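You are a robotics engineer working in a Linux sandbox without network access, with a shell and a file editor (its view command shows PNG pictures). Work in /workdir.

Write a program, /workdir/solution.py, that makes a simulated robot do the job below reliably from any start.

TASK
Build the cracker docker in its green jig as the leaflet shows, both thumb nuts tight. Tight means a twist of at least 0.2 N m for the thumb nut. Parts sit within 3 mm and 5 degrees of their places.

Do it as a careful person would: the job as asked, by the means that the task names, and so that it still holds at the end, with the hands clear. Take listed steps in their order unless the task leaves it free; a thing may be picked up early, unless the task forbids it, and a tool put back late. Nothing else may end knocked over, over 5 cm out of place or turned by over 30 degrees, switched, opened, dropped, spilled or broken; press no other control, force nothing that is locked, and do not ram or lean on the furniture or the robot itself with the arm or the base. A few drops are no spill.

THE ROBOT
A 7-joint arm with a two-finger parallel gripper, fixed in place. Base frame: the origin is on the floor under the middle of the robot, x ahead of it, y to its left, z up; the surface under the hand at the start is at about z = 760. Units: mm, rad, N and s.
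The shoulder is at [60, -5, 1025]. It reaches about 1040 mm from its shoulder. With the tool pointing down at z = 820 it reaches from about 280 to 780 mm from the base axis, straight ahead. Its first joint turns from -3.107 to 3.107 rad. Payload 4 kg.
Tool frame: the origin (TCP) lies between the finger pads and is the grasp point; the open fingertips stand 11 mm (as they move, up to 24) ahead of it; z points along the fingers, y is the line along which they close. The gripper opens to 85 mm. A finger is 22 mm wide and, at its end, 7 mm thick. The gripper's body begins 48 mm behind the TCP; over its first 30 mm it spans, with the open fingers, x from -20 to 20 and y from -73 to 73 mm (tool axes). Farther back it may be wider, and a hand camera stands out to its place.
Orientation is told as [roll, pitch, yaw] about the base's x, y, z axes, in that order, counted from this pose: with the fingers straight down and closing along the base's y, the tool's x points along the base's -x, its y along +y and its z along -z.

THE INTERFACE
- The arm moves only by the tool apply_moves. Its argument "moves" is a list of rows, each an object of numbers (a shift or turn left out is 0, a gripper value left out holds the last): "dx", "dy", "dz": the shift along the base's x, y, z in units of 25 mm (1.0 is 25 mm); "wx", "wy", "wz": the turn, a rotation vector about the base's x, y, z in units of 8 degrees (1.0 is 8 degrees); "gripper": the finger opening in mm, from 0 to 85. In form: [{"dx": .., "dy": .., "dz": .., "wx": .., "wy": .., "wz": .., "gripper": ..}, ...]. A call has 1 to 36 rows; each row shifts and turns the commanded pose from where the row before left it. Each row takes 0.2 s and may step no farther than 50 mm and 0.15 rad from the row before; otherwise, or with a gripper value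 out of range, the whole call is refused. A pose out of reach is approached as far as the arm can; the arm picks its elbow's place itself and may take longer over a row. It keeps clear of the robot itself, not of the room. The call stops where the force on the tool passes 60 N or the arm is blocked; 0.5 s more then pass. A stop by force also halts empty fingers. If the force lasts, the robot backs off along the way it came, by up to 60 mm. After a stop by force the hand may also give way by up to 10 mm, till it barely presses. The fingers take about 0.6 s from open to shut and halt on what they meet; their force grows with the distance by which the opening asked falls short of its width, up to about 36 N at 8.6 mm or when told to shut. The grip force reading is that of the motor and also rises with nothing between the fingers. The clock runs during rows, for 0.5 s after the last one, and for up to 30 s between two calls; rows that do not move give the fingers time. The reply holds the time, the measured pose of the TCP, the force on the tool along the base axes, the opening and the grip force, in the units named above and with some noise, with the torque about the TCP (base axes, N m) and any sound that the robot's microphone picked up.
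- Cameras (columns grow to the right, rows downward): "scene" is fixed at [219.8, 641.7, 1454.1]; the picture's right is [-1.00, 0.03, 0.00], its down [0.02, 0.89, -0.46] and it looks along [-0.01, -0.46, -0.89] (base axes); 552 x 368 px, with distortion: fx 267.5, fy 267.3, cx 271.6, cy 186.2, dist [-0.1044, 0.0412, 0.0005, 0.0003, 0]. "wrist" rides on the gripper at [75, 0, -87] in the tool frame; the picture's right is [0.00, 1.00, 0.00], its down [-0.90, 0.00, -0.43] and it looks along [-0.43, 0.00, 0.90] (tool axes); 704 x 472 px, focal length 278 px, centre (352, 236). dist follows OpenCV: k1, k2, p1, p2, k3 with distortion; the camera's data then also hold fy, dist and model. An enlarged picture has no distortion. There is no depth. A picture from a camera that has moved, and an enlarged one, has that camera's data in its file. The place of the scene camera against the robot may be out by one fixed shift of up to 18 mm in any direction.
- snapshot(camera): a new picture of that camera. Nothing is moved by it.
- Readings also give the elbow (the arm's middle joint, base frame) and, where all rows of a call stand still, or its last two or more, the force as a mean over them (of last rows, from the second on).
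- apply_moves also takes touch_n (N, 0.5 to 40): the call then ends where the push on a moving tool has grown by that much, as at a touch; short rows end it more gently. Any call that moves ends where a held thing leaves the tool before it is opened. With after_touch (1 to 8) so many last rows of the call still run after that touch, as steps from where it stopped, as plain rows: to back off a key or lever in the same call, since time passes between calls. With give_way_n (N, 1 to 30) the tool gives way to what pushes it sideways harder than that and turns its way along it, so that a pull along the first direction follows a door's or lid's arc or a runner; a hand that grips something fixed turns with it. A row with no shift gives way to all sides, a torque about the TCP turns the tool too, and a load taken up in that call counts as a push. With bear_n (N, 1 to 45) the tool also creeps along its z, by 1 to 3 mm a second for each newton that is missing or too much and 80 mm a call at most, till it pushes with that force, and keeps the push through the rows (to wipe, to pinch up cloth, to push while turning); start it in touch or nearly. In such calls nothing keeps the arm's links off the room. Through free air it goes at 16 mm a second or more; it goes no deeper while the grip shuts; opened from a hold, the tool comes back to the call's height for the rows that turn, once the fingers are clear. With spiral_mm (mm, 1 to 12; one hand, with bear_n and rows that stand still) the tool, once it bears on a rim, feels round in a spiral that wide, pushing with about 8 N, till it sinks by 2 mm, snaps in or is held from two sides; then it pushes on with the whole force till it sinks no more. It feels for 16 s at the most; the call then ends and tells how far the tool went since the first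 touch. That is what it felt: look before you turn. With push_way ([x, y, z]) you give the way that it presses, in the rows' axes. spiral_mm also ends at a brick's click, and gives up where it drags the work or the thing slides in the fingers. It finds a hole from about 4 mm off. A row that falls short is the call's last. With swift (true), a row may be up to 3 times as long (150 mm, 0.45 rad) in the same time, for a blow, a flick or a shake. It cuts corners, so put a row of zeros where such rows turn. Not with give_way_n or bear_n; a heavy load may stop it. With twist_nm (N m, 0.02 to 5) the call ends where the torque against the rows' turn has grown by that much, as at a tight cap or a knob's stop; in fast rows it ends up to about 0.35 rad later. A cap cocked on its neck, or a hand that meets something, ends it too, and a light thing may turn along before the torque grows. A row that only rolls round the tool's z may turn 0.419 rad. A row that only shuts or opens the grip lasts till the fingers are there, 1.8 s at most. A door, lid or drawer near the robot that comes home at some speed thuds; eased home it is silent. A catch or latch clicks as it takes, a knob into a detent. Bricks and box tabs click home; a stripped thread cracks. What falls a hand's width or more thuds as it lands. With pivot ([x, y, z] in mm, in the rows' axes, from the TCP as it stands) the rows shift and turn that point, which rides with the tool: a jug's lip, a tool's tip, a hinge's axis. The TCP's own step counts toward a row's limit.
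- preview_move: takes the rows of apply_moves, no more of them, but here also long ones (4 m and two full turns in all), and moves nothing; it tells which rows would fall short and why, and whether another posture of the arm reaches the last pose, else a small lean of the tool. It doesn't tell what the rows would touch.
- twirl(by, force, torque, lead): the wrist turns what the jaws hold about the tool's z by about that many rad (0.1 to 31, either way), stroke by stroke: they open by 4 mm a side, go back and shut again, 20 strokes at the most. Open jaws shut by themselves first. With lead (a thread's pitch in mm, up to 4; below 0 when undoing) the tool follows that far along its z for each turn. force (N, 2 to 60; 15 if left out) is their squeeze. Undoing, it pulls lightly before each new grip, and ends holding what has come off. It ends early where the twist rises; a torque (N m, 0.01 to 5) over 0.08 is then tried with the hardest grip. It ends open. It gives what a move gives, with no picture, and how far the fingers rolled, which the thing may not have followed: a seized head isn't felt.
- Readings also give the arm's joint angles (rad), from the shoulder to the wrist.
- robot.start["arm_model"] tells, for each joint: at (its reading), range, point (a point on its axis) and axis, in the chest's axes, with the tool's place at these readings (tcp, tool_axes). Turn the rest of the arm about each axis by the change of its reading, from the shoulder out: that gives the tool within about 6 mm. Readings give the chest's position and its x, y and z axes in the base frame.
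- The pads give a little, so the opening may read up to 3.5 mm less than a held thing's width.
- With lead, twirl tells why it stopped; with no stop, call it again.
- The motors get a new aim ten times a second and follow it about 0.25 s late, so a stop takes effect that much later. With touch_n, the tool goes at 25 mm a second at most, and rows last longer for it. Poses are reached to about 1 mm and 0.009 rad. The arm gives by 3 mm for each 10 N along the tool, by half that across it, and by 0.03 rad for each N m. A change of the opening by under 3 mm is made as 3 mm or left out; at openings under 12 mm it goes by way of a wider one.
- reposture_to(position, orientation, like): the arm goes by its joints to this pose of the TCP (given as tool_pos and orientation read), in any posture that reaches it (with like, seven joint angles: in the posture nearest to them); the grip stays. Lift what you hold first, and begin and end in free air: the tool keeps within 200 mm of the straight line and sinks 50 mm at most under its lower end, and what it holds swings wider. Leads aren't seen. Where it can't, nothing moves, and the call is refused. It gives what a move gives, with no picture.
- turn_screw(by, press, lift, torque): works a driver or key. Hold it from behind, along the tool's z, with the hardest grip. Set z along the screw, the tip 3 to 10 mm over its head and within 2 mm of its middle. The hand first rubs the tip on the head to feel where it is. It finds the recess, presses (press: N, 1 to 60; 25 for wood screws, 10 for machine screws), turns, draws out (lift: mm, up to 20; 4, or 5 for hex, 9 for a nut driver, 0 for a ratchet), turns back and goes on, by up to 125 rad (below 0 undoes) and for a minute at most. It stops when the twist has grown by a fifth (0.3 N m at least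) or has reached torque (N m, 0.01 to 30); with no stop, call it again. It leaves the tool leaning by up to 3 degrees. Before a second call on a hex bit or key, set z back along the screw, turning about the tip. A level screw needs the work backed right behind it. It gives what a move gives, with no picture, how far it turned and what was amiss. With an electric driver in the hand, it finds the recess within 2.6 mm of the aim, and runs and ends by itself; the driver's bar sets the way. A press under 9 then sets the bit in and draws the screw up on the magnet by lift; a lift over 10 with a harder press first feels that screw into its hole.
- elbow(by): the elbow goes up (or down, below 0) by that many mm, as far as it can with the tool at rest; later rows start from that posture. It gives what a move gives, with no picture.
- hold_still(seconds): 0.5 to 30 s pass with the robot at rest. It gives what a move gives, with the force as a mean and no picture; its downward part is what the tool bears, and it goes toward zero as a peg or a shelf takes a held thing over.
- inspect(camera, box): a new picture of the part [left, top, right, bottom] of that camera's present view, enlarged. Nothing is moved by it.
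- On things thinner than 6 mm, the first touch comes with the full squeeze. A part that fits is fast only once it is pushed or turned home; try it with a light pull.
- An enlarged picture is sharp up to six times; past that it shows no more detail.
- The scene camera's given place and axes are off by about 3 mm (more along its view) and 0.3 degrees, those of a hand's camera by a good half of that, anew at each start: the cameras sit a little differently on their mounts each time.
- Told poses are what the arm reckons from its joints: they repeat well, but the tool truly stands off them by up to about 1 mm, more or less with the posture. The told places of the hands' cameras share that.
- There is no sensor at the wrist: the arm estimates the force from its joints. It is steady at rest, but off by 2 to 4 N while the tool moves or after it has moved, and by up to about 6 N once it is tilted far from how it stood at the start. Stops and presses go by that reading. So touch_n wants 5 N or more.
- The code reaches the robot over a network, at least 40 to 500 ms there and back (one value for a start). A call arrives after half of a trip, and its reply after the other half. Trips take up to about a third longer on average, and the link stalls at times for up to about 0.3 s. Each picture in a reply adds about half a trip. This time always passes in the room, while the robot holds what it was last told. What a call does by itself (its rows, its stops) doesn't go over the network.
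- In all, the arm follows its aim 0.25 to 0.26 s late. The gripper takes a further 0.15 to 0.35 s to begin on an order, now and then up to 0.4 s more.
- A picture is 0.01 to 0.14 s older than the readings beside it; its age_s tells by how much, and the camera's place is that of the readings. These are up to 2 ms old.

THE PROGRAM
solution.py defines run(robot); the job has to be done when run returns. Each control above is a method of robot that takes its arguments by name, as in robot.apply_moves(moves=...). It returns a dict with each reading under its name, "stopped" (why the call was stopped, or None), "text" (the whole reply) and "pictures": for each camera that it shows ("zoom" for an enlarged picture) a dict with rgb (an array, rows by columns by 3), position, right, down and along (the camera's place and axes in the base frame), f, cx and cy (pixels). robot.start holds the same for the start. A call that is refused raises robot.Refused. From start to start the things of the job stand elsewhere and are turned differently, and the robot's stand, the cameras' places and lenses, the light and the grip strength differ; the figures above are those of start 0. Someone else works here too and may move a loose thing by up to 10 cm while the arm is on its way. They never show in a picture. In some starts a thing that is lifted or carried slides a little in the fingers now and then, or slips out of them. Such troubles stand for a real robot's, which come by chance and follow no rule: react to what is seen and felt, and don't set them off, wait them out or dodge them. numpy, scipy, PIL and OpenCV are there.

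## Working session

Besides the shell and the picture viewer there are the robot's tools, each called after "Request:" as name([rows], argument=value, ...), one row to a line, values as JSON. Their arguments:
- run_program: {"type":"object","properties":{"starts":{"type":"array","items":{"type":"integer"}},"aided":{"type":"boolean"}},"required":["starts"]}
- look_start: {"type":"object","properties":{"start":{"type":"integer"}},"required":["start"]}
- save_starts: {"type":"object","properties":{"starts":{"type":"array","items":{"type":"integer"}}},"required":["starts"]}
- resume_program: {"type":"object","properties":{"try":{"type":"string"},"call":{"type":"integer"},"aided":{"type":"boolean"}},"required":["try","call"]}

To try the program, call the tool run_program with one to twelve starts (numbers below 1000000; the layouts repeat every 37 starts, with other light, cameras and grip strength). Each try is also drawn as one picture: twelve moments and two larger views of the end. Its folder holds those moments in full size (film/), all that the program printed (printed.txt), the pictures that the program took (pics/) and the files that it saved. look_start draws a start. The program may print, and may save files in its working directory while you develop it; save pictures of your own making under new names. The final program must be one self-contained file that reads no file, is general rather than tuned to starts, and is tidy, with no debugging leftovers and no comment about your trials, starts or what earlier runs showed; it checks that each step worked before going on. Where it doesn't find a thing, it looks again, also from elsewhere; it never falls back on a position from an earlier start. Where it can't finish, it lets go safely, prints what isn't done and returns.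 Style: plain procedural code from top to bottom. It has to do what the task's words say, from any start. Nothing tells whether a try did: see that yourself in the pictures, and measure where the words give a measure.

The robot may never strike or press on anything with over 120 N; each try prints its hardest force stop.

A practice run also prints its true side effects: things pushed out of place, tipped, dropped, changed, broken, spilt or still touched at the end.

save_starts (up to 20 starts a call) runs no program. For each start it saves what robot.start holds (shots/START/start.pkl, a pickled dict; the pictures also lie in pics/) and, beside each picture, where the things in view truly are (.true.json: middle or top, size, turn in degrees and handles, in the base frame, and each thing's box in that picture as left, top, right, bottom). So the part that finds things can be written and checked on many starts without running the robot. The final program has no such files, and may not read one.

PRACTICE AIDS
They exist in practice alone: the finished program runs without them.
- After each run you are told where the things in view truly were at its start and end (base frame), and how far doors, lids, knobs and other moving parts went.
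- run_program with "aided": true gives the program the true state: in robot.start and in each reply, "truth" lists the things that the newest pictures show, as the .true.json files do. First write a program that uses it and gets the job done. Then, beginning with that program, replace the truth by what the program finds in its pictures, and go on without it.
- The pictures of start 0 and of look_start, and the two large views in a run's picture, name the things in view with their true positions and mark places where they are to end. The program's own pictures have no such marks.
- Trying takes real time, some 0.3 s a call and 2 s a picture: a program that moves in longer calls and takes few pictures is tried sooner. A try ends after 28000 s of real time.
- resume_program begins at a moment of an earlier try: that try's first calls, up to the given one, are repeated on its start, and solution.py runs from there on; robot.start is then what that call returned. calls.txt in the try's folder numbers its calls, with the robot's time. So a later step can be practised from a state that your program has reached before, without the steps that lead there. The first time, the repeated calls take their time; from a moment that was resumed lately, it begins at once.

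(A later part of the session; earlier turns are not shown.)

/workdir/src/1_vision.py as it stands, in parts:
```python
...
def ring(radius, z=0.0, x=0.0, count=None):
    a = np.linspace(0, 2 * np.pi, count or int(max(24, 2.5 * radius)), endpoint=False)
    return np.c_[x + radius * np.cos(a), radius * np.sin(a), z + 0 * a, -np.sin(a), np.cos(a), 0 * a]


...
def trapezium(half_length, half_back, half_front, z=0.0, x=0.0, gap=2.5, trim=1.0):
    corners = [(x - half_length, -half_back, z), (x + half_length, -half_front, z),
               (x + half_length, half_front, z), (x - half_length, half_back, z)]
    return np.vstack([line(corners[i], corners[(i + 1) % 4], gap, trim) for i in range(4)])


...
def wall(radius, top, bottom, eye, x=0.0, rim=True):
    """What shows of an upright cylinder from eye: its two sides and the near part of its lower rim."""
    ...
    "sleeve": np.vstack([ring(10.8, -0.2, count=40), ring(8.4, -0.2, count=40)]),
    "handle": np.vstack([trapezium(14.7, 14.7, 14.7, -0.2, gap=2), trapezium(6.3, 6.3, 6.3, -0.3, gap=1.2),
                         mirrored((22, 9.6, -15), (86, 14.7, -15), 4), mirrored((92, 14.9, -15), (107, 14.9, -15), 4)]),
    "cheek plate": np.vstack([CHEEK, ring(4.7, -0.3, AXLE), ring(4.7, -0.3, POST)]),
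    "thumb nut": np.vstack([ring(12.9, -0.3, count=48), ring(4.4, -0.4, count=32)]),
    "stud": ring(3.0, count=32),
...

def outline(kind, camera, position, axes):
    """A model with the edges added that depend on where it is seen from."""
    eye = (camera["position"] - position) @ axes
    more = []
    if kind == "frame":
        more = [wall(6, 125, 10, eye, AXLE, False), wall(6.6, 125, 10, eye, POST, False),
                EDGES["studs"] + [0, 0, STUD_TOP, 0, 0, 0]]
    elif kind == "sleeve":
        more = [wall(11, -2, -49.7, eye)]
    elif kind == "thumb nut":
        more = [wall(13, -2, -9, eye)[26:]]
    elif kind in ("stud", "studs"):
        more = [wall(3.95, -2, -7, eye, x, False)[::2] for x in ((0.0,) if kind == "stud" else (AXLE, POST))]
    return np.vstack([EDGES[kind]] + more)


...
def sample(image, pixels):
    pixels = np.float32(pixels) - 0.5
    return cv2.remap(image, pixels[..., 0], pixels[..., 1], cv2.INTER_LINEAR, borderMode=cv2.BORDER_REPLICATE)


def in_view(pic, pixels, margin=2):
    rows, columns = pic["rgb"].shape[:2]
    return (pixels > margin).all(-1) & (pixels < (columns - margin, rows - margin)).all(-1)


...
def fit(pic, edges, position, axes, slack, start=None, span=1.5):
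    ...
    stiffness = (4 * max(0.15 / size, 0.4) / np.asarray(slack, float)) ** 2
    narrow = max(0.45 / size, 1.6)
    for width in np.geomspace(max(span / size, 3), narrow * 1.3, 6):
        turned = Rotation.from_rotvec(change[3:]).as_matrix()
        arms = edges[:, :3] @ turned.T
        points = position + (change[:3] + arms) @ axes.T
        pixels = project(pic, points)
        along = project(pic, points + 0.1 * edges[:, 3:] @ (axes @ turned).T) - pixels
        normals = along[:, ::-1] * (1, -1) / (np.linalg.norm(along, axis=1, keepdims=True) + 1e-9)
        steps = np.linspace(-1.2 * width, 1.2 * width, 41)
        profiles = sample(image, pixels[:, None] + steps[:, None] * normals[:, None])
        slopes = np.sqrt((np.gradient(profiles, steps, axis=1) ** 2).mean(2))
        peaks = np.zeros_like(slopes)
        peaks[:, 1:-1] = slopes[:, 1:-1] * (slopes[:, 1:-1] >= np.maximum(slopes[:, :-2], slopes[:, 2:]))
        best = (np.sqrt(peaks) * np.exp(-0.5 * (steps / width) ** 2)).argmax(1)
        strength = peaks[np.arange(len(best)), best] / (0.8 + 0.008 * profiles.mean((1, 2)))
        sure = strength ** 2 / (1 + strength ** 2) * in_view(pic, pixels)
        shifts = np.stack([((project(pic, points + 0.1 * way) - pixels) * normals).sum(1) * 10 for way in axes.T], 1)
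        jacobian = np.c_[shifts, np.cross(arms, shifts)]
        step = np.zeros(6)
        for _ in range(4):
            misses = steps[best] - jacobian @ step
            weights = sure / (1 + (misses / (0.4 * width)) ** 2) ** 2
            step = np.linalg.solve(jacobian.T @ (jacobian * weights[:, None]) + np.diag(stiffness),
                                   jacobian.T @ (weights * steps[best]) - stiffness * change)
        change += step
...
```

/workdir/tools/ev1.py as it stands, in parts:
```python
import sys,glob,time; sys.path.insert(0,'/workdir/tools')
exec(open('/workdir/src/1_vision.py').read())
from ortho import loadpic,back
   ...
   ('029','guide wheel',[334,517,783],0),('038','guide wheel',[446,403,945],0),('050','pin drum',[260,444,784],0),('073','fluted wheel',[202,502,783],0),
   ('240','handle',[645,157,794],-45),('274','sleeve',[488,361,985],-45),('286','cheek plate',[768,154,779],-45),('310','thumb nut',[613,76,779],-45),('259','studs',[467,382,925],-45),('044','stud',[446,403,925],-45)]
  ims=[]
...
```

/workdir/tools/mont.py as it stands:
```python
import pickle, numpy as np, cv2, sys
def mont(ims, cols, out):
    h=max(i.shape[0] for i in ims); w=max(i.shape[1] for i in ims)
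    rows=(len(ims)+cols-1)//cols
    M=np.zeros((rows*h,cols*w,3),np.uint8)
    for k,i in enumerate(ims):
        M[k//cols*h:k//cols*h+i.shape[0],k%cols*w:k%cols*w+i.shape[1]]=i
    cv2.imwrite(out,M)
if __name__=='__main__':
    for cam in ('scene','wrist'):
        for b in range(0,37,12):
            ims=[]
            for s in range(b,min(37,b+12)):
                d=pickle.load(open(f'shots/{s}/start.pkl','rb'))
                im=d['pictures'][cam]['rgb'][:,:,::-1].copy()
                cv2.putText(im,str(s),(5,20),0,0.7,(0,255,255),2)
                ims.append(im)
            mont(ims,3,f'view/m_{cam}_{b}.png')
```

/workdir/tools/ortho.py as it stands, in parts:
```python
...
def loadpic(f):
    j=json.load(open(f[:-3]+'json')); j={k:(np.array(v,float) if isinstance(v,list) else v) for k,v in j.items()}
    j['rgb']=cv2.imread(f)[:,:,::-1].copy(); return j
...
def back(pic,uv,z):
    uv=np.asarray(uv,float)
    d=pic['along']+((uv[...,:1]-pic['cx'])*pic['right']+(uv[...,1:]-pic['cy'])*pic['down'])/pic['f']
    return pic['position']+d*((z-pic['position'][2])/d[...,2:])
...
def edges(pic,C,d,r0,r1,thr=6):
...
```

View /workdir/view/a.png

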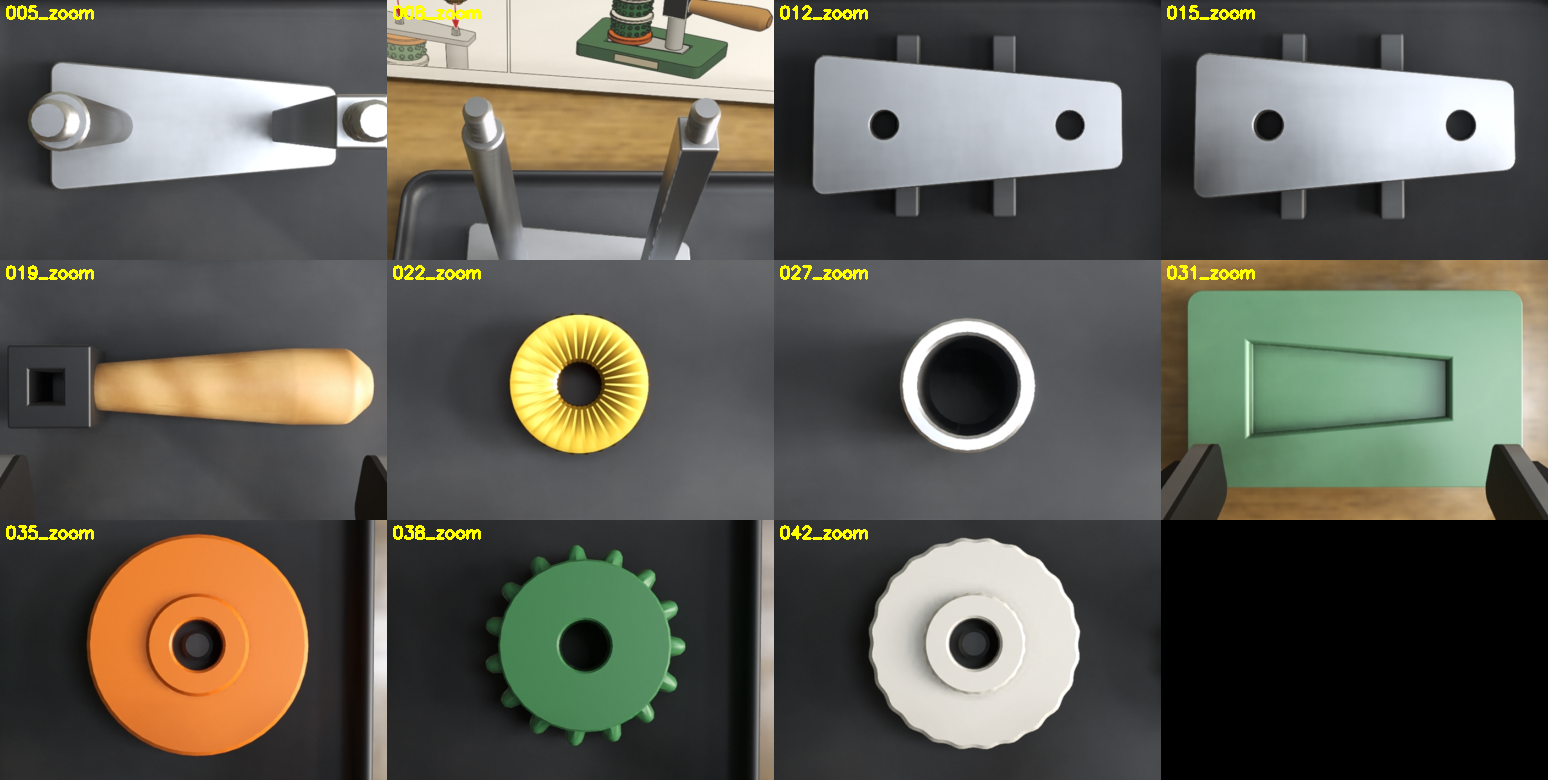

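```bash
cd /workdir && python - <<'E'
s=open('src/1_vision.py').read()
s=s.replace('''np.vstack([trapezium(14.7, 14.7, 14.7, -0.2, gap=2), trapezium(6.3, 6.3, 6.3, -0.3, gap=1.2),''','''np.vstack([trapezium(14.85, 14.85, 14.85, -0.3, 1, gap=2), trapezium(6.2, 6.2, 6.2, -0.3, gap=1.2),''')
s=s.replace("ring(12.9, -0.3, count=48), ring(4.4, -0.4, count=32)","ring(13.1, count=48), ring(4.3, -0.4, count=32)")
s=s.replace("wall(13, -2, -9, eye)[26:]","wall(13.1, -2, -10.4, eye)[26:]")
old=s[s.index("        normals = along[:, ::-1]"):s.index("        shifts = np.stack(")]
new='''        along /= np.linalg.norm(along, axis=1, keepdims=True) + 1e-9
        normals = along[:, ::-1] * (1, -1)
        steps = np.linspace(-1.2 * width, 1.2 * width, 41)
        before, profiles, after = (sample(image, (pixels + way * along)[:, None] + steps[:, None] * normals[:, None])
                                   for way in (-0.5, 0, 0.5))
        slopes = (np.gradient(profiles, steps, axis=1) ** 2).mean(2)
        peaks = np.zeros_like(slopes)
        peaks[:, 1:-1] = slopes[:, 1:-1] * (slopes[:, 1:-1] >= np.maximum(slopes[:, :-2], slopes[:, 2:]))
        askew, grain = ((after - before) ** 2).mean(2), (0.8 + 0.008 * profiles.mean(2)) ** 2
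        clarity = peaks / (peaks + 6 * askew + grain)
        best = (clarity * peaks ** 0.2 * np.exp(-0.5 * (steps / width) ** 2)).argmax(1)
        sure = clarity[np.arange(len(best)), best] * in_view(pic, pixels)
'''
s=s.replace(old,new)
open('src/1_vision.py','w').write(s)
s=open('tools/ev1.py').read()
s=s.replace("[488,361,985]","[488,361,965]").replace("[645,157,794]","[645,157,792]").replace("[613,76,779]","[613,76,777]")
s=s.replace("('259','studs',[467,382,925],-45)","('274','sleeve',[488,361,985],-45)")
open('tools/ev1.py','w').write(s)
E
python tools/ev1.py; grep -n "truth spacer" runs/011_start0/printed.txt | head; python - <<'E'
import sys,glob; sys.path.insert(0,'tools')
from ortho import *
u=np.array([1,-1,0])/2**.5; v=np.array([1,1,0])/2**.5
p=loadpic('runs/008_start0/pics/031_zoom.png'); C=np.array([467,381.5,778.1]); print(np.round([(p['position']-C)@u,(p['position']-C)@v,(p['position']-C)[2]],1))
print(edges(p,C,u,-90,90,2)); print(edges(p,C-3*u,v,-55,55,2));print(edges(p,C-43*u,v,-55,55,2));print(edges(p,C+37*u,v,-55,55,2))
p=loadpic('runs/008_start0/pics/027_zoom.png'); C=back(p,[350,226],812.1); print(C,np.round([(p['position']-C)@u,(p['position']-C)@v,(p['position']-C)[2]],1))
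print(edges(p,C,u,-15,15,2)); print(edges(p,C,v,-15,15,2))
E
```

```text
008 frame 0.8 0.87 [655.41 266.56 768.23] [-0.02  0.15 -0.1 ] 0.05
017 frame 0.72 0.85 [467.46 381.58 792.89] [-0.01  0.11 -0.18] 0.05
017 jig 0.65 0.8 [466.79 380.89 779.31] [-0.07  1.06  0.03] 0.08
023 studs 0.54 0.81 [467.31 381.65 923.34] [ 0.   -0.   -0.08] 0.06
029 guide wheel 0.91 0.96 [335.41 516.62 782.47] [-0.21  0.16  0.  ] 0.03
038 guide wheel 0.79 0.92 [447.01 401.92 943.31] [ 0.55  1.04 -0.  ] 0.03
050 pin drum 0.7 0.96 [261.84 443.25 782.08] [-0.05 -0.36 -0.  ] 0.02
073 fluted wheel 0.77 0.77 [204.25 501.61 781.  ] [-0.82 -0.82 -0.  ] 0.03
240 handle 0.53 0.65 [644.35 156.05 792.6 ] [ 0.18  0.22 -0.25] 0.37
274 sleeve 0.45 0.57 [494.05 356.51 966.86] [ 0.31 -1.05  0.  ] 0.04
286 cheek plate 0.83 0.96 [768.25 152.09 776.93] [-0.18  0.65 -0.24] 0.12
310 thumb nut 0.73 0.83 [611.71  75.35 776.68] [ 0.01  0.22 -0.  ] 0.01
274 sleeve 0.44 0.53 [497.4  351.51 986.79] [-0.04 -0.04  0.  ] 0.04
044 stud 0.87 0.97 [446.87 401.53 924.74] [ 0. -0. -0.] 0.01
39:   truth spacer sleeve [490.0, 363.0, 955.0] -45.0 1
43:   truth spacer sleeve [488.0, 362.0, 855.0] -45.0 1
44:   truth spacer sleeve [488.0, 361.0, 805.0] -45.0 0
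60:   truth spacer sleeve [487.0, 360.0, 886.0] -45.0 1
[  0.5  -0.6 192.8]
-85.12(+107) -56.20(+78) -55.40(+96) -54.06(-144) -52.54(+142) -51.98(-205) -51.24(+20) 40.50(-14) 43.86(-17) 45.58(-131) 46.16(+30) 47.32(+37) 49.28(+133) 83.54(-14) 84.08(+144) 84.56(-93)
-49.64(+55) -20.56(-65) -19.20(-48) -17.98(+70) -16.34(+15) -13.82(+13) 18.54(-74) 19.60(+57) 20.80(+45) 49.96(-74)
-49.62(+47) -23.82(-44) -22.74(-30) -21.92(-31) -21.40(+51) -19.26(+14) 18.92(-11) 20.32(-10) 22.12(-57) 23.22(+43) 24.32(+34) 50.16(-90)
-49.88(-43) -17.30(-97) -15.66(-53) -14.50(+115) 11.80(-12) 13.24(-13) 14.74(-111) 15.84(+77) 17.58(+65) 49.86(-84)
[560.24386966 129.47481065 812.1       ] [  0.8  -0.4 149.1]
-10.88(+208) -10.44(+587) -8.06(-449) -7.56(-119) -6.06(+19) 0.96(-12) 6.28(+12) 8.34(+241) 8.86(+567) 11.14(-536) 12.32(-10)
-11.22(+97) -10.78(+534) -8.98(-392) -8.42(-422) -7.22(-15) -6.50(+41) 0.56(-11) 5.92(+32) 8.00(+294) 8.52(+469) 10.32(-358) 10.78(-222)
```

View /workdir/view/b.png

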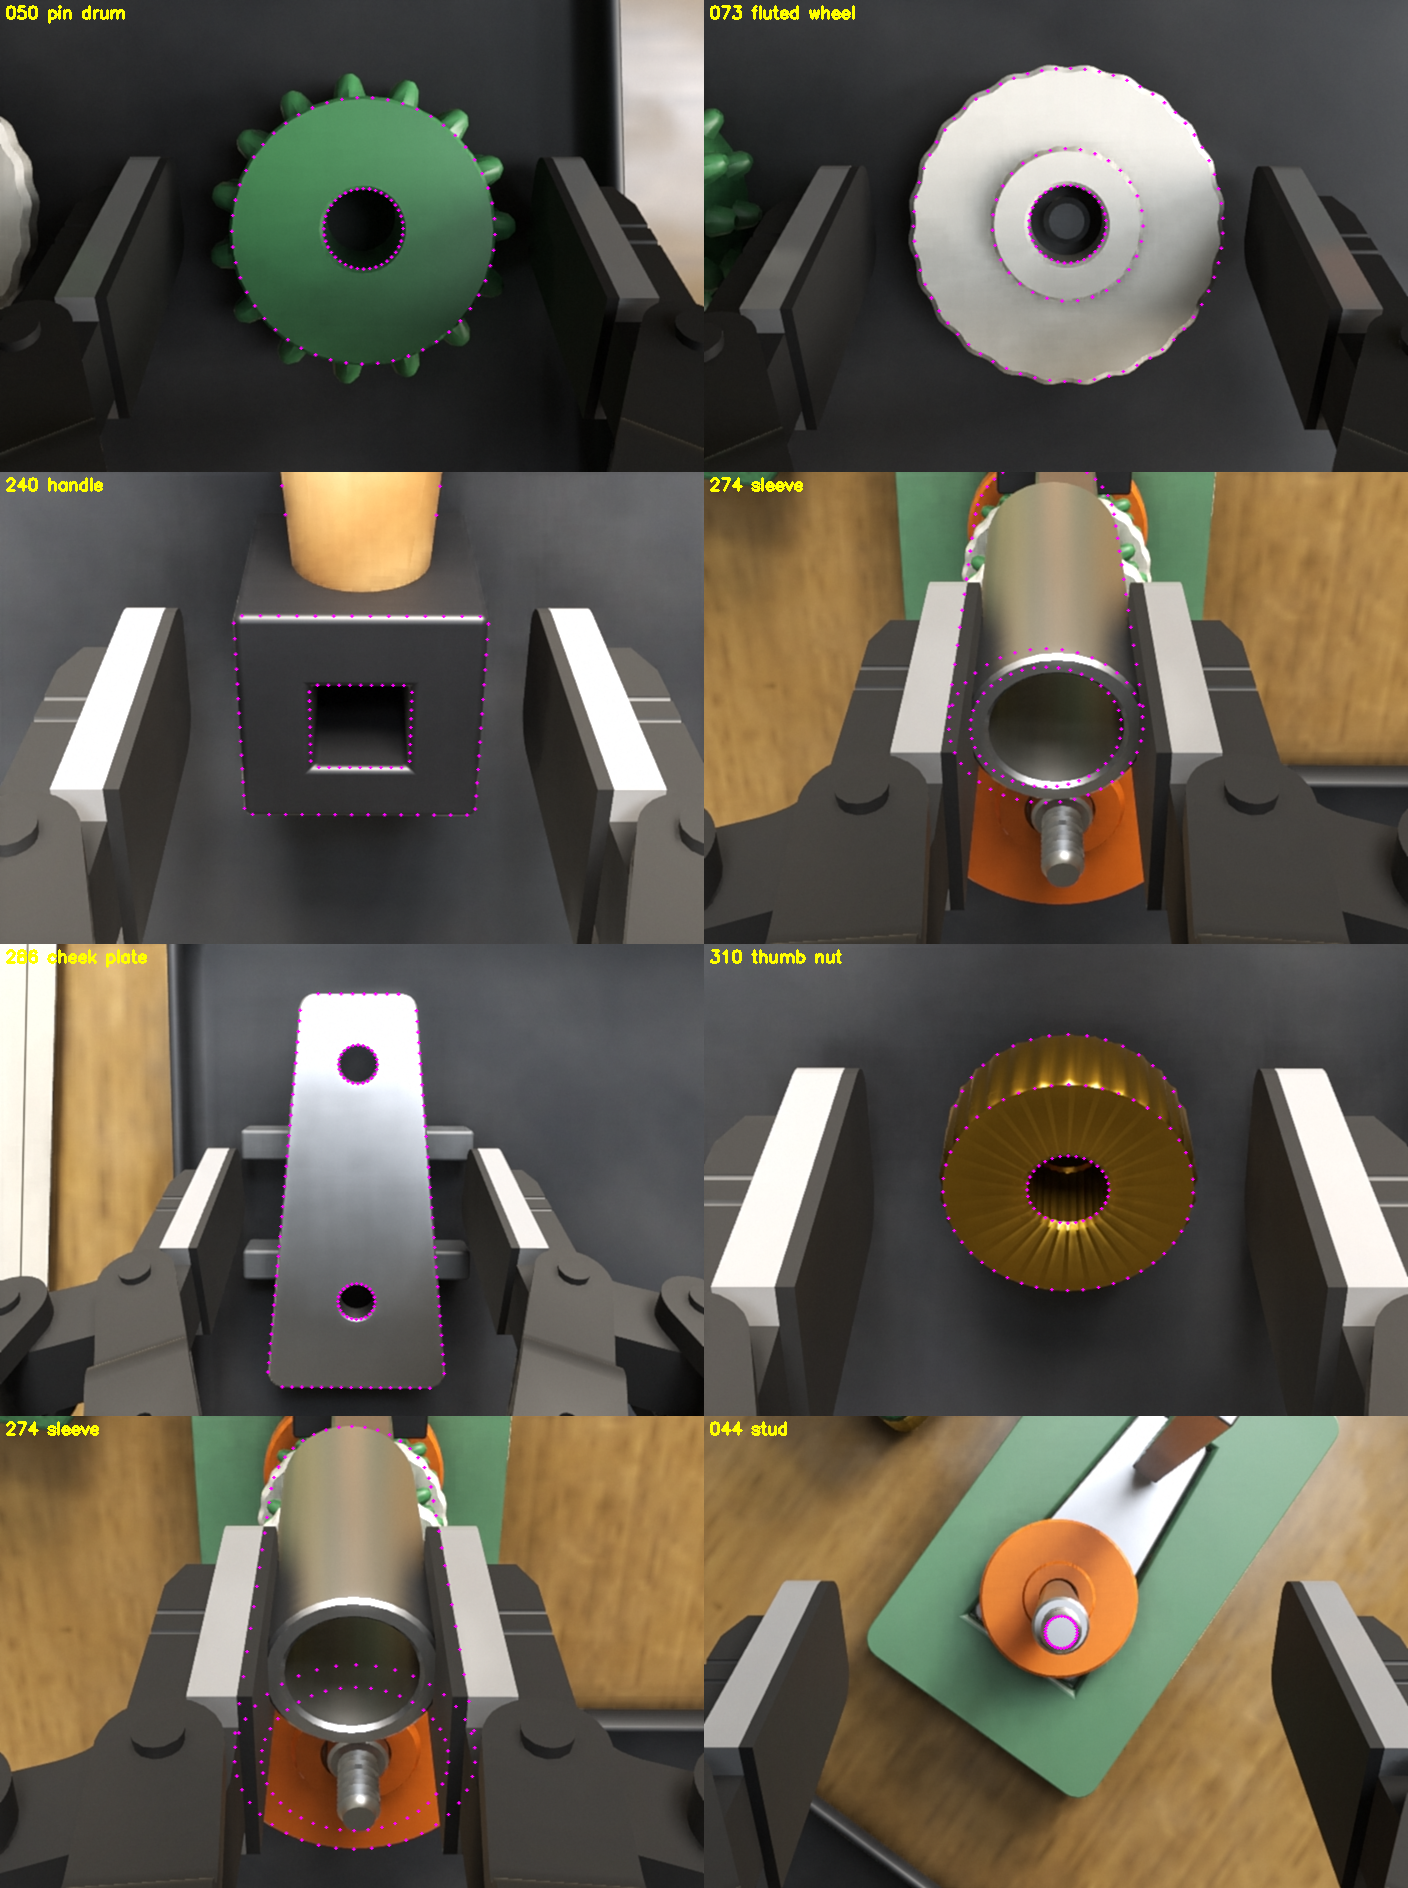

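```bash
cd /workdir && python - <<'E'
import sys,glob; sys.path.insert(0,'tools')
from ortho import *
u=np.array([1,-1,0])/2**.5; v=np.array([1,1,0])/2**.5
for n,z in (('035',781.1),('038',782.1),('042',781.1)):
    p=loadpic(f'runs/008_start0/pics/{n}_zoom.png'); C=back(p,[358,227],z); print(n,np.round([(p['position']-C)@u,(p['position']-C)@v,(p['position']-C)[2]],1))
    print(edges(p,C,u,-30,30,5)); print(edges(p,C,v,-30,30,5))
E
cat runs/011_start0/printed.txt | cut -c1-330 | tail -48
```

```text
035 [ 1.000e-01 -1.400e+00  1.604e+02]
-27.60(+174) -26.76(+288) -12.78(-146) -12.00(+251) -7.04(+197) -6.28(-376) -4.74(-28) -3.76(+42) -2.84(+125) 3.06(-105) 4.00(-73) 6.52(+176) 7.18(+262) 12.12(+68) 13.04(-81) 26.88(+128) 27.80(-455)
-27.80(+249) -26.90(+68) -12.98(-97) -12.12(+121) -7.14(-152) -6.44(-249) -3.04(+118) 2.86(-117) 6.32(+254) 7.02(+93) 11.98(-164) 12.80(+132) 26.76(-116) 27.62(-229)
038 [-7.000e-01  1.000e-01  1.581e+02]
-21.34(+102) -20.82(+179) -6.80(+197) -6.18(-375) -5.64(-50) 5.84(+33) 6.60(+86) 7.16(+217) 21.16(+133) 21.64(-96) 23.14(+42) 24.04(-38) 25.14(-344)
-22.86(+120) -21.62(-52) -21.22(+67) -7.20(-99) -6.60(-174) -5.98(-45) 5.56(+42) 6.18(+177) 6.76(+103) 20.80(-104) 21.24(+75) 23.36(-106)
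042 [ -0.8  -0.  160.1]
-25.22(+255) -24.36(+376) -14.02(-26) -11.78(-55) -11.22(+329) -6.30(+99) -5.42(-434) -3.10(+71) -2.10(+59) 3.72(-97) 4.70(-67) 6.80(+111) 7.24(+222) 7.92(+357) 12.88(+113) 13.44(-117) 25.82(+81) 26.82(-582)
-25.76(+427) -24.88(+53) -12.38(-75) -11.74(+116) -6.76(-88) -6.08(-381) -2.58(+84) 3.08(-77) 6.62(+417) 7.30(+88) 12.32(-143) 12.94(+54) 25.48(-60) 26.36(-477)
   truth spacer sleeve [490.0, 363.0, 955.0] -45.0 1
311.7 in [489.5 362.1 884. ] -45 0 err [ 0.1  0.4 80.8] F [-0.3, 1.4, 0.7] op 20.8 36.1 stopped in row 6: the force on the tool changed by as much as was asked; the commanded pose now lies on the row's line, as far along as the tool got 
324.2 SPIRAL [486.5, 361.7, 884.8] [-1.1, 2.2, -0.7] None []
325.2 in2 [486.5 361.7 884. ] -45 1 err [ 0.  -0.2  0.4] F [0.0, 1.3, -1.2] op 20.8 35.9  
   truth spacer sleeve [488.0, 362.0, 855.0] -45.0 1
   truth spacer sleeve [488.0, 361.0, 805.0] -45.0 0
336.4 docker handle down [645.2 156.8 803. ] -45 0 err [-0.6  0.1 -1.1] F [-0.2, 0.2, -2.7] op 46.0 0.1  
338.2 shut [645.2 156.8 803. ] -45 0 err [-0.7  0.3 -0.1] F [-1.3, 0.2, -2.3] op 30.0 35.9  
   truth docker handle [527.0, 322.0, 945.0] -45.0 0
348.0 in [489.5 359.5 879. ] -45 0 err [-1.   0.8 69.4] F [-0.5, 2.4, -0.5] op 30.0 36.0 stopped in row 7: the force on the tool changed by as much as was asked; the commanded pose now lies on the row's line, as far along as the tool got 
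369.9 SPIRAL [486.4, 359.9, 876.6] [1.9, 1.1, 7.4] None []
370.9 in2 [486.4 359.9 879. ] -45 0 err [-0.5 -0.4 -2.5] F [-0.1, 3.5, 4.2] op 30.0 35.3  
   truth docker handle [524.0, 323.0, 853.0] -45.0 0
372.9  [486.4 359.9 879. ] -45 0 err [-0.6 -0.4 -2.6] F [-2.2, 2.9, -0.3] op 42.4 0.0  
374.6  [486.4 359.9 979. ] -45 0 err [-2.7 -0.2 -5.2] F [-0.3, 2.4, -1.9] op 42.4 0.1  
   truth docker handle [524.0, 323.0, 843.0] -45.0 2
381.9 spacer sleeve [560. 129. 818.] -45 0 err [-0.3  0.  -0.4] F [1.0, 0.1, 0.7] op 39.3 0.1  
383.5 shut [560. 129. 818.] -45 0 err [-0.3  0.1 -0.1] F [1.5, 1.5, 0.1] op 20.8 35.7  
392.9 in [488.2 360.8 914. ] -45 0 err [ 0.5  0.2 50.6] F [1.0, 1.8, 1.8] op 20.8 36.1 stopped in row 6: the force on the tool changed by as much as was asked; the commanded pose now lies on the row's line, as far along as the tool got 
402.1 SPIRAL [485.6, 360.0, 914.1] [0.6, 2.4, 0.0] stopped in row 3: it sank and bears again, or is held from two sides; the commanded pose is now the measured one []
403.1 in2 [485.6 360.  914. ] -45 1 err [0.  0.4 0.5] F [0.8, 2.8, 0.4] op 20.8 35.8  
   truth spacer sleeve [487.0, 360.0, 886.0] -45.0 1
416.2 cheek plate down [764.2 157.8 794.9] -45 20 err [-0.1  0.  -0.1] F [-0.7, 2.4, 0.4] op 56.1 0.1  
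418.0 shut [764.2 157.8 794.9] -45 20 err [-0.  -0.1  0.2] F [-0.3, 2.5, 0.2] op 38.4 35.0  
   truth cheek plate [465.0, 385.0, 933.0] -45.0 0
427.9 in [463.1 385.9 931.9] -45 20 err [ 0.2  1.2 15.3] F [-0.4, 1.4, 0.2] op 38.4 35.5 stopped in row 4: the force on the tool changed by as much as was asked; the commanded pose now lies on the row's line, as far along as the tool got 
434.2 SPIRAL [460.8, 385.9, 933.2] [-0.9, 1.1, 0.7] stopped in row 3: it sank and bears again, or is held from two sides; the commanded pose is now the measured one []
435.2 in2 [460.8 385.9 931.9] -45 20 err [0.  0.  1.3] F [-1.0, 1.2, 2.6] op 38.4 35.6  
   truth cheek plate [463.0, 385.0, 914.0] -45.0 0
   truth cheek plate [463.0, 385.0, 914.0] -45.0 0
446.9 thumb nut down [613.  76. 791.] -45 0 err [-0.5  0.3  0. ] F [-0.6, 3.1, -0.9] op 42.4 0.0  
448.9 shut [613.  76. 791.] -45 0 err [-0.4  0.3  0.2] F [-0.9, 3.1, 1.5] op 25.6 36.2  
   truth thumb nut [446.0, 405.0, 939.0] -45.0 2
458.6 in [445.8 403.2 949. ] -45 0 err [-0.9  0.3  2.9] F [-1.8, 1.4, 3.3] op 25.6 36.0  
   truth thumb nut [445.0, 404.0, 932.0] -45.0 0
519.9 TWIRL [444.8, 403.7, 951.1] [-0.003, 0.012, 0.607] 38.9 [0.4, 3.1, 2.3] [-0.56, 0.2, -0.05] None [] ['stopped', 'text', 't', 'tool_pos', 'orientation', 'contact_force', 'mean force', 'moment', 'opening', 'grasp_force', 'joint angles', 'elbow', 'chest position', 'chest axes', 'fingers rolled', 'strokes', 'truth', 'pictures'
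   truth thumb nut [445.0, 404.0, 929.0] -145.0 0
592.2 TWIRL [445.1, 402.8, 949.3] [0.018, 0.011, 0.782] 38.9 [0.4, 2.9, -0.7] [-0.62, -0.03, 0.23] None [] ['stopped', 'text', 't', 'tool_pos', 'orientation', 'contact_force', 'mean force', 'moment', 'opening', 'grasp_force', 'joint angles', 'elbow', 'chest position', 'chest axes', 'fingers rolled', 'strokes', 'truth', 'pictures
   truth thumb nut [446.0, 404.0, 926.0] 45.0 0
603.1 thumb nut down [663.  26. 791.] -45 0 err [ 0.1  0.5 -0.6] F [0.8, 1.8, 1.0] op 42.0 0.0  
604.9 shut [663.  26. 791.] -45 0 err [ 0.1  0.5 -0.4] F [0.8, 1.9, 1.2] op 25.6 35.9  
   truth thumb nut [446.0, 404.0, 926.0] 45.0 0
614.3 in [488.2 360.8 949. ] -45 0 err [-0.  -0.9  1.4] F [0.9, 2.0, -1.6] op 25.6 35.9 stopped in row 3: the force on the tool changed by as much as was asked; the commanded pose now lies on the row's line, as far along as the tool got 
   truth thumb nut [446.0, 403.0, 926.0] 46.0 0
675.4 TWIRL [486.6, 359.4, 948.4] [0.011, 0.009, 0.602] 38.9 [0.2, 1.9, -0.4] [-0.27, 0.08, 0.14] None [] ['stopped', 'text', 't', 'tool_pos', 'orientation', 'contact_force', 'mean force', 'moment', 'opening', 'grasp_force', 'joint angles', 'elbow', 'chest position', 'chest axes', 'fingers rolled', 'strokes', 'truth', 'pictures'
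   truth thumb nut [446.0, 403.0, 926.0] 45.0 0
735.0 TWIRL [487.0, 360.1, 947.1] [-0.003, 0.002, 0.6] 38.9 [-0.8, 1.5, -0.9] [-0.16, -0.18, 0.21] None [] ['stopped', 'text', 't', 'tool_pos', 'orientation', 'contact_force', 'mean force', 'moment', 'opening', 'grasp_force', 'joint angles', 'elbow', 'chest position', 'chest axes', 'fingers rolled', 'strokes', 'truth', 'pictures
   truth thumb nut [446.0, 403.0, 926.0] 45.0 0
```

```bash
cd /workdir && cut -c1-420 runs/013_start0/printed.txt | tail -30; tail -25 runs/013_start0/solution.py; cut -c1-300 runs/012_start0/printed.txt | tail
```

```text
t: 735.0 | tool_pos: [487.2, 360.1, 946.9] | orientation: [-0.004, 0.002, 0.6] | contact_force: [-0.8, 1.5, -0.9] | mean force: [-0.95, 1.25, -0.91] | moment: [-0.16, -0.18, 0.21] | opening: 38.9 | grasp_force: 0.1 | joint angles: [1.002, 0.709, 0.586, 1.237, -0.379, 1.306, -2.972] | fingers rolled: 12.566 | strokes: 5
t: 801.6 | tool_pos: [486.5, 360.6, 945.1] | orientation: [0.009, -0.012, 2.557] | contact_force: [-2.0, 2.2, -2.2] | mean force: [-2.07, 2.53, -2.21] | moment: [-0.44, -0.36, 0.07] | opening: 38.9 | grasp_force: 0.0 | joint angles: [0.754, 0.675, 0.113, 1.215, -0.082, 1.267, -1.223] | fingers rolled: 11.362 | strokes: 6 | stopped: the twist at the wrist rose to the torque asked for
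   truth thumb nut [445.0, 403.0, 926.0] 46.0 0
   truth cheek plate [464.0, 385.0, 914.0] -43.0 0
   truth docker handle [526.0, 325.0, 843.0] -44.0 3
   truth docker frame [464.0, 384.0, 849.0] -44.0 0
   truth docker jig [467.0, 382.0, 770.0] -45.0 0
t: 813.4 | tool_pos: [486.3, 360.4, 945.3] | orientation: [0.009, -0.012, 2.445] | contact_force: [0.0, 2.9, -0.9] | mean force: [-0.15, 2.77, -0.91] | moment: [-0.43, -0.04, 0.01] | opening: 38.9 | grasp_force: 0.1 | joint angles: [0.766, 0.674, 0.14, 1.218, -0.101, 1.265, -1.321] | fingers rolled: 0.035 | strokes: 2 | stopped: the twist at the wrist rose to the torque asked for
   truth thumb nut [445.0, 404.0, 926.0] 45.0 0
   truth cheek plate [464.0, 384.0, 914.0] -45.0 0
   truth docker handle [524.0, 323.0, 843.0] -46.0 3
   truth docker frame [464.0, 384.0, 849.0] -46.0 0
   truth docker jig [467.0, 382.0, 770.0] -45.0 0
t: 825.0 | tool_pos: [486.6, 360.1, 945.4] | orientation: [0.007, -0.012, 2.431] | contact_force: [0.1, 1.6, 0.7] | mean force: [0.07, 1.54, 0.69] | moment: [-0.38, 0.03, 0.04] | opening: 38.9 | grasp_force: 0.0 | joint angles: [0.768, 0.674, 0.141, 1.22, -0.103, 1.264, -1.333] | fingers rolled: 0.017 | strokes: 2 | stopped: the twist at the wrist rose to the torque asked for
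   truth thumb nut [487.0, 361.0, 924.0] -74.0 0
   truth cheek plate [464.0, 384.0, 914.0] -45.0 0
   truth docker handle [524.0, 323.0, 843.0] -46.0 3
   truth docker frame [464.0, 384.0, 849.0] -46.0 0
   truth docker jig [467.0, 382.0, 770.0] -45.0 0
t: 826.3 | tool_pos: [486.6, 360.2, 945.4] | orientation: [0.007, -0.012, 2.431] | contact_force: [0.0, 1.7, 0.7] | mean force: [-0.03, 1.65, 0.82] | moment: [-0.38, 0.02, 0.04] | opening: 26.0 | grasp_force: 35.6 | joint angles: [0.768, 0.674, 0.141, 1.22, -0.103, 1.264, -1.333] | joints allow a turn about the tool's z of: [2.269, -5.061]
t: 827.2 | tool_pos: [486.6, 360.1, 945.4] | orientation: [0.002, -0.018, 2.428] | contact_force: [-0.7, 2.6, 1.5] | moment: [-0.49, -0.11, -0.02] | opening: 26.0 | grasp_force: 36.3 | joint angles: [0.764, 0.67, 0.141, 1.227, -0.108, 1.257, -1.333] | joints allow a turn about the tool's z of: [2.094, -5.061] | stopped in row 2: the torque grew by the amount asked; the commanded pose is now the measured one
t: 828.8 | tool_pos: [486.6, 360.1, 945.4] | orientation: [0.002, -0.018, 2.428] | contact_force: [-0.6, 2.9, 1.3] | mean force: [-0.5, 2.74, 1.44] | moment: [-0.48, -0.15, 0.03] | opening: 26.0 | grasp_force: 35.9 | joint angles: [0.763, 0.668, 0.14, 1.227, -0.108, 1.257, -1.333]
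t: 830.1 | tool_pos: [486.6, 360.1, 945.4] | orientation: [0.002, -0.018, 2.428] | contact_force: [-0.4, 2.8, 1.4] | mean force: [-0.39, 2.85, 1.37] | moment: [-0.48, -0.07, 0.01] | opening: 38.9 | grasp_force: 0.0 | joint angles: [0.763, 0.668, 0.14, 1.227, -0.108, 1.257, -1.332] | joints allow a turn about the tool's z of: [2.094, -5.061]
   truth thumb nut [487.0, 361.0, 924.0] -74.0 0
   truth cheek plate [464.0, 384.0, 914.0] -45.0 0
   truth docker handle [524.0, 323.0, 843.0] -46.0 3
   truth docker frame [464.0, 384.0, 849.0] -46.0 0
   truth docker jig [467.0, 382.0, 770.0] -45.0 0
def zoom(robot,P,half):
    c=cam_now(); u,v=proj(c,P); d=(np.array(P)-c['position'])@c['along']
    h=min(236,max(39.5,half*278.2/d)); w=h*704/472
    u=np.clip(u,w,704-w); v=np.clip(v,h,472-h)
    r=robot.inspect(camera='wrist',box=[float(u-w),float(v-h),float(u+w),float(v+h)]); S['truth']=r.get('truth')
    return r['pictures']['zoom']
def tr(name,near):
    T=S['truth']['things'] if isinstance(S['truth'],dict) else S['truth']
    T=[t for t in T if t['name']==name]
    if not T: print('   none',name); return
    t=min(T,key=lambda t:np.linalg.norm(np.array(t['centre'])-near)); print('   truth',name,t['centre'],t['yaw'],t['tilt'])
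def run(robot):
    init(robot); S['h']=D(-145); sync(); S['g']=39.
    u=np.array([1,-1,0])/2**.5; v=np.array([1,1,0])/2**.5; Z=np.array([0,0,1.]); J=np.array([467,382,0.])
    A=J-30*u; B=J+30*u
    def show(r): print(' | '.join(l for l in r['text'].split('\n') if not l.startswith(('chest','elbow'))))
    show(robot.start)
    for k in range(3):
        r=note(robot.twirl(by=31,force=20,torque=0.35,lead=1.25)); show(r); sync()
        zoom(robot,B+925*Z,45); tr('thumb nut',B+925*Z); tr('cheek plate',B); tr('docker handle',B); tr('docker frame',B); tr('docker jig',B)
    r=go(robot,g=0,still=2); show(r)
    r=note(robot.apply_moves(moves=[{'wz':-.25}]*15,twist_nm=.4)); show(r); sync()
    r=note(robot.hold_still(seconds=1)); show(r)
    r=go(robot,g=39,still=2); show(r)
    zoom(robot,B+925*Z,45); tr('thumb nut',B+925*Z); tr('cheek plate',B); tr('docker handle',B); tr('docker frame',B); tr('docker jig',B)
   truth docker jig [467.0, 382.0, 770.0] -45.0 0
t: 418.3 | tool_pos: [488.1, 361.8, 962.2] | orientation: [0.002, -0.005, -2.533] | contact_force: [0.2, 2.3, -0.6] | mean force: [0.28, 2.27, -0.55] | moment: [-0.32, 0.05, 0.09] | opening: 0.0 | grasp_force: 29.1 | joint angles: [0.628, 0.67, -0.14, 1.176, 0.091, 1.306, -0.154] | joints allow a tu
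t: 421.9 | tool_pos: [488.3, 361.7, 961.7] | orientation: [0.002, -0.005, -3.058] | contact_force: [-1.4, 1.0, -0.2] | moment: [-0.21, -0.19, 0.16] | opening: 0.0 | grasp_force: 28.8 | joint angles: [0.689, 0.665, -0.016, 1.178, 0.009, 1.304, -0.621] | joints allow a turn about the tool's z of: [2.9
t: 423.5 | tool_pos: [488.4, 361.5, 961.5] | orientation: [0.002, -0.005, -3.058] | contact_force: [-1.4, 0.9, -0.2] | mean force: [-1.42, 0.92, -0.13] | moment: [-0.2, -0.2, 0.15] | opening: 0.0 | grasp_force: 28.8 | joint angles: [0.689, 0.665, -0.017, 1.178, 0.009, 1.304, -0.621]
t: 424.7 | tool_pos: [488.4, 361.5, 961.5] | orientation: [0.002, -0.005, -3.058] | contact_force: [-1.4, 1.0, -0.1] | mean force: [-1.42, 0.89, -0.13] | moment: [-0.22, -0.2, 0.15] | opening: 38.9 | grasp_force: 0.0 | joint angles: [0.689, 0.665, -0.017, 1.178, 0.009, 1.304, -0.621] | joints allow 
   truth thumb nut [613.0, 76.0, 771.0] -45.0 0
   truth cheek plate [766.0, 156.0, 776.0] -45.0 0
   truth docker handle [524.0, 323.0, 843.0] -45.0 2
   truth docker frame [463.0, 384.0, 849.0] -45.0 0
   truth docker jig [467.0, 382.0, 770.0] -45.0 0
```

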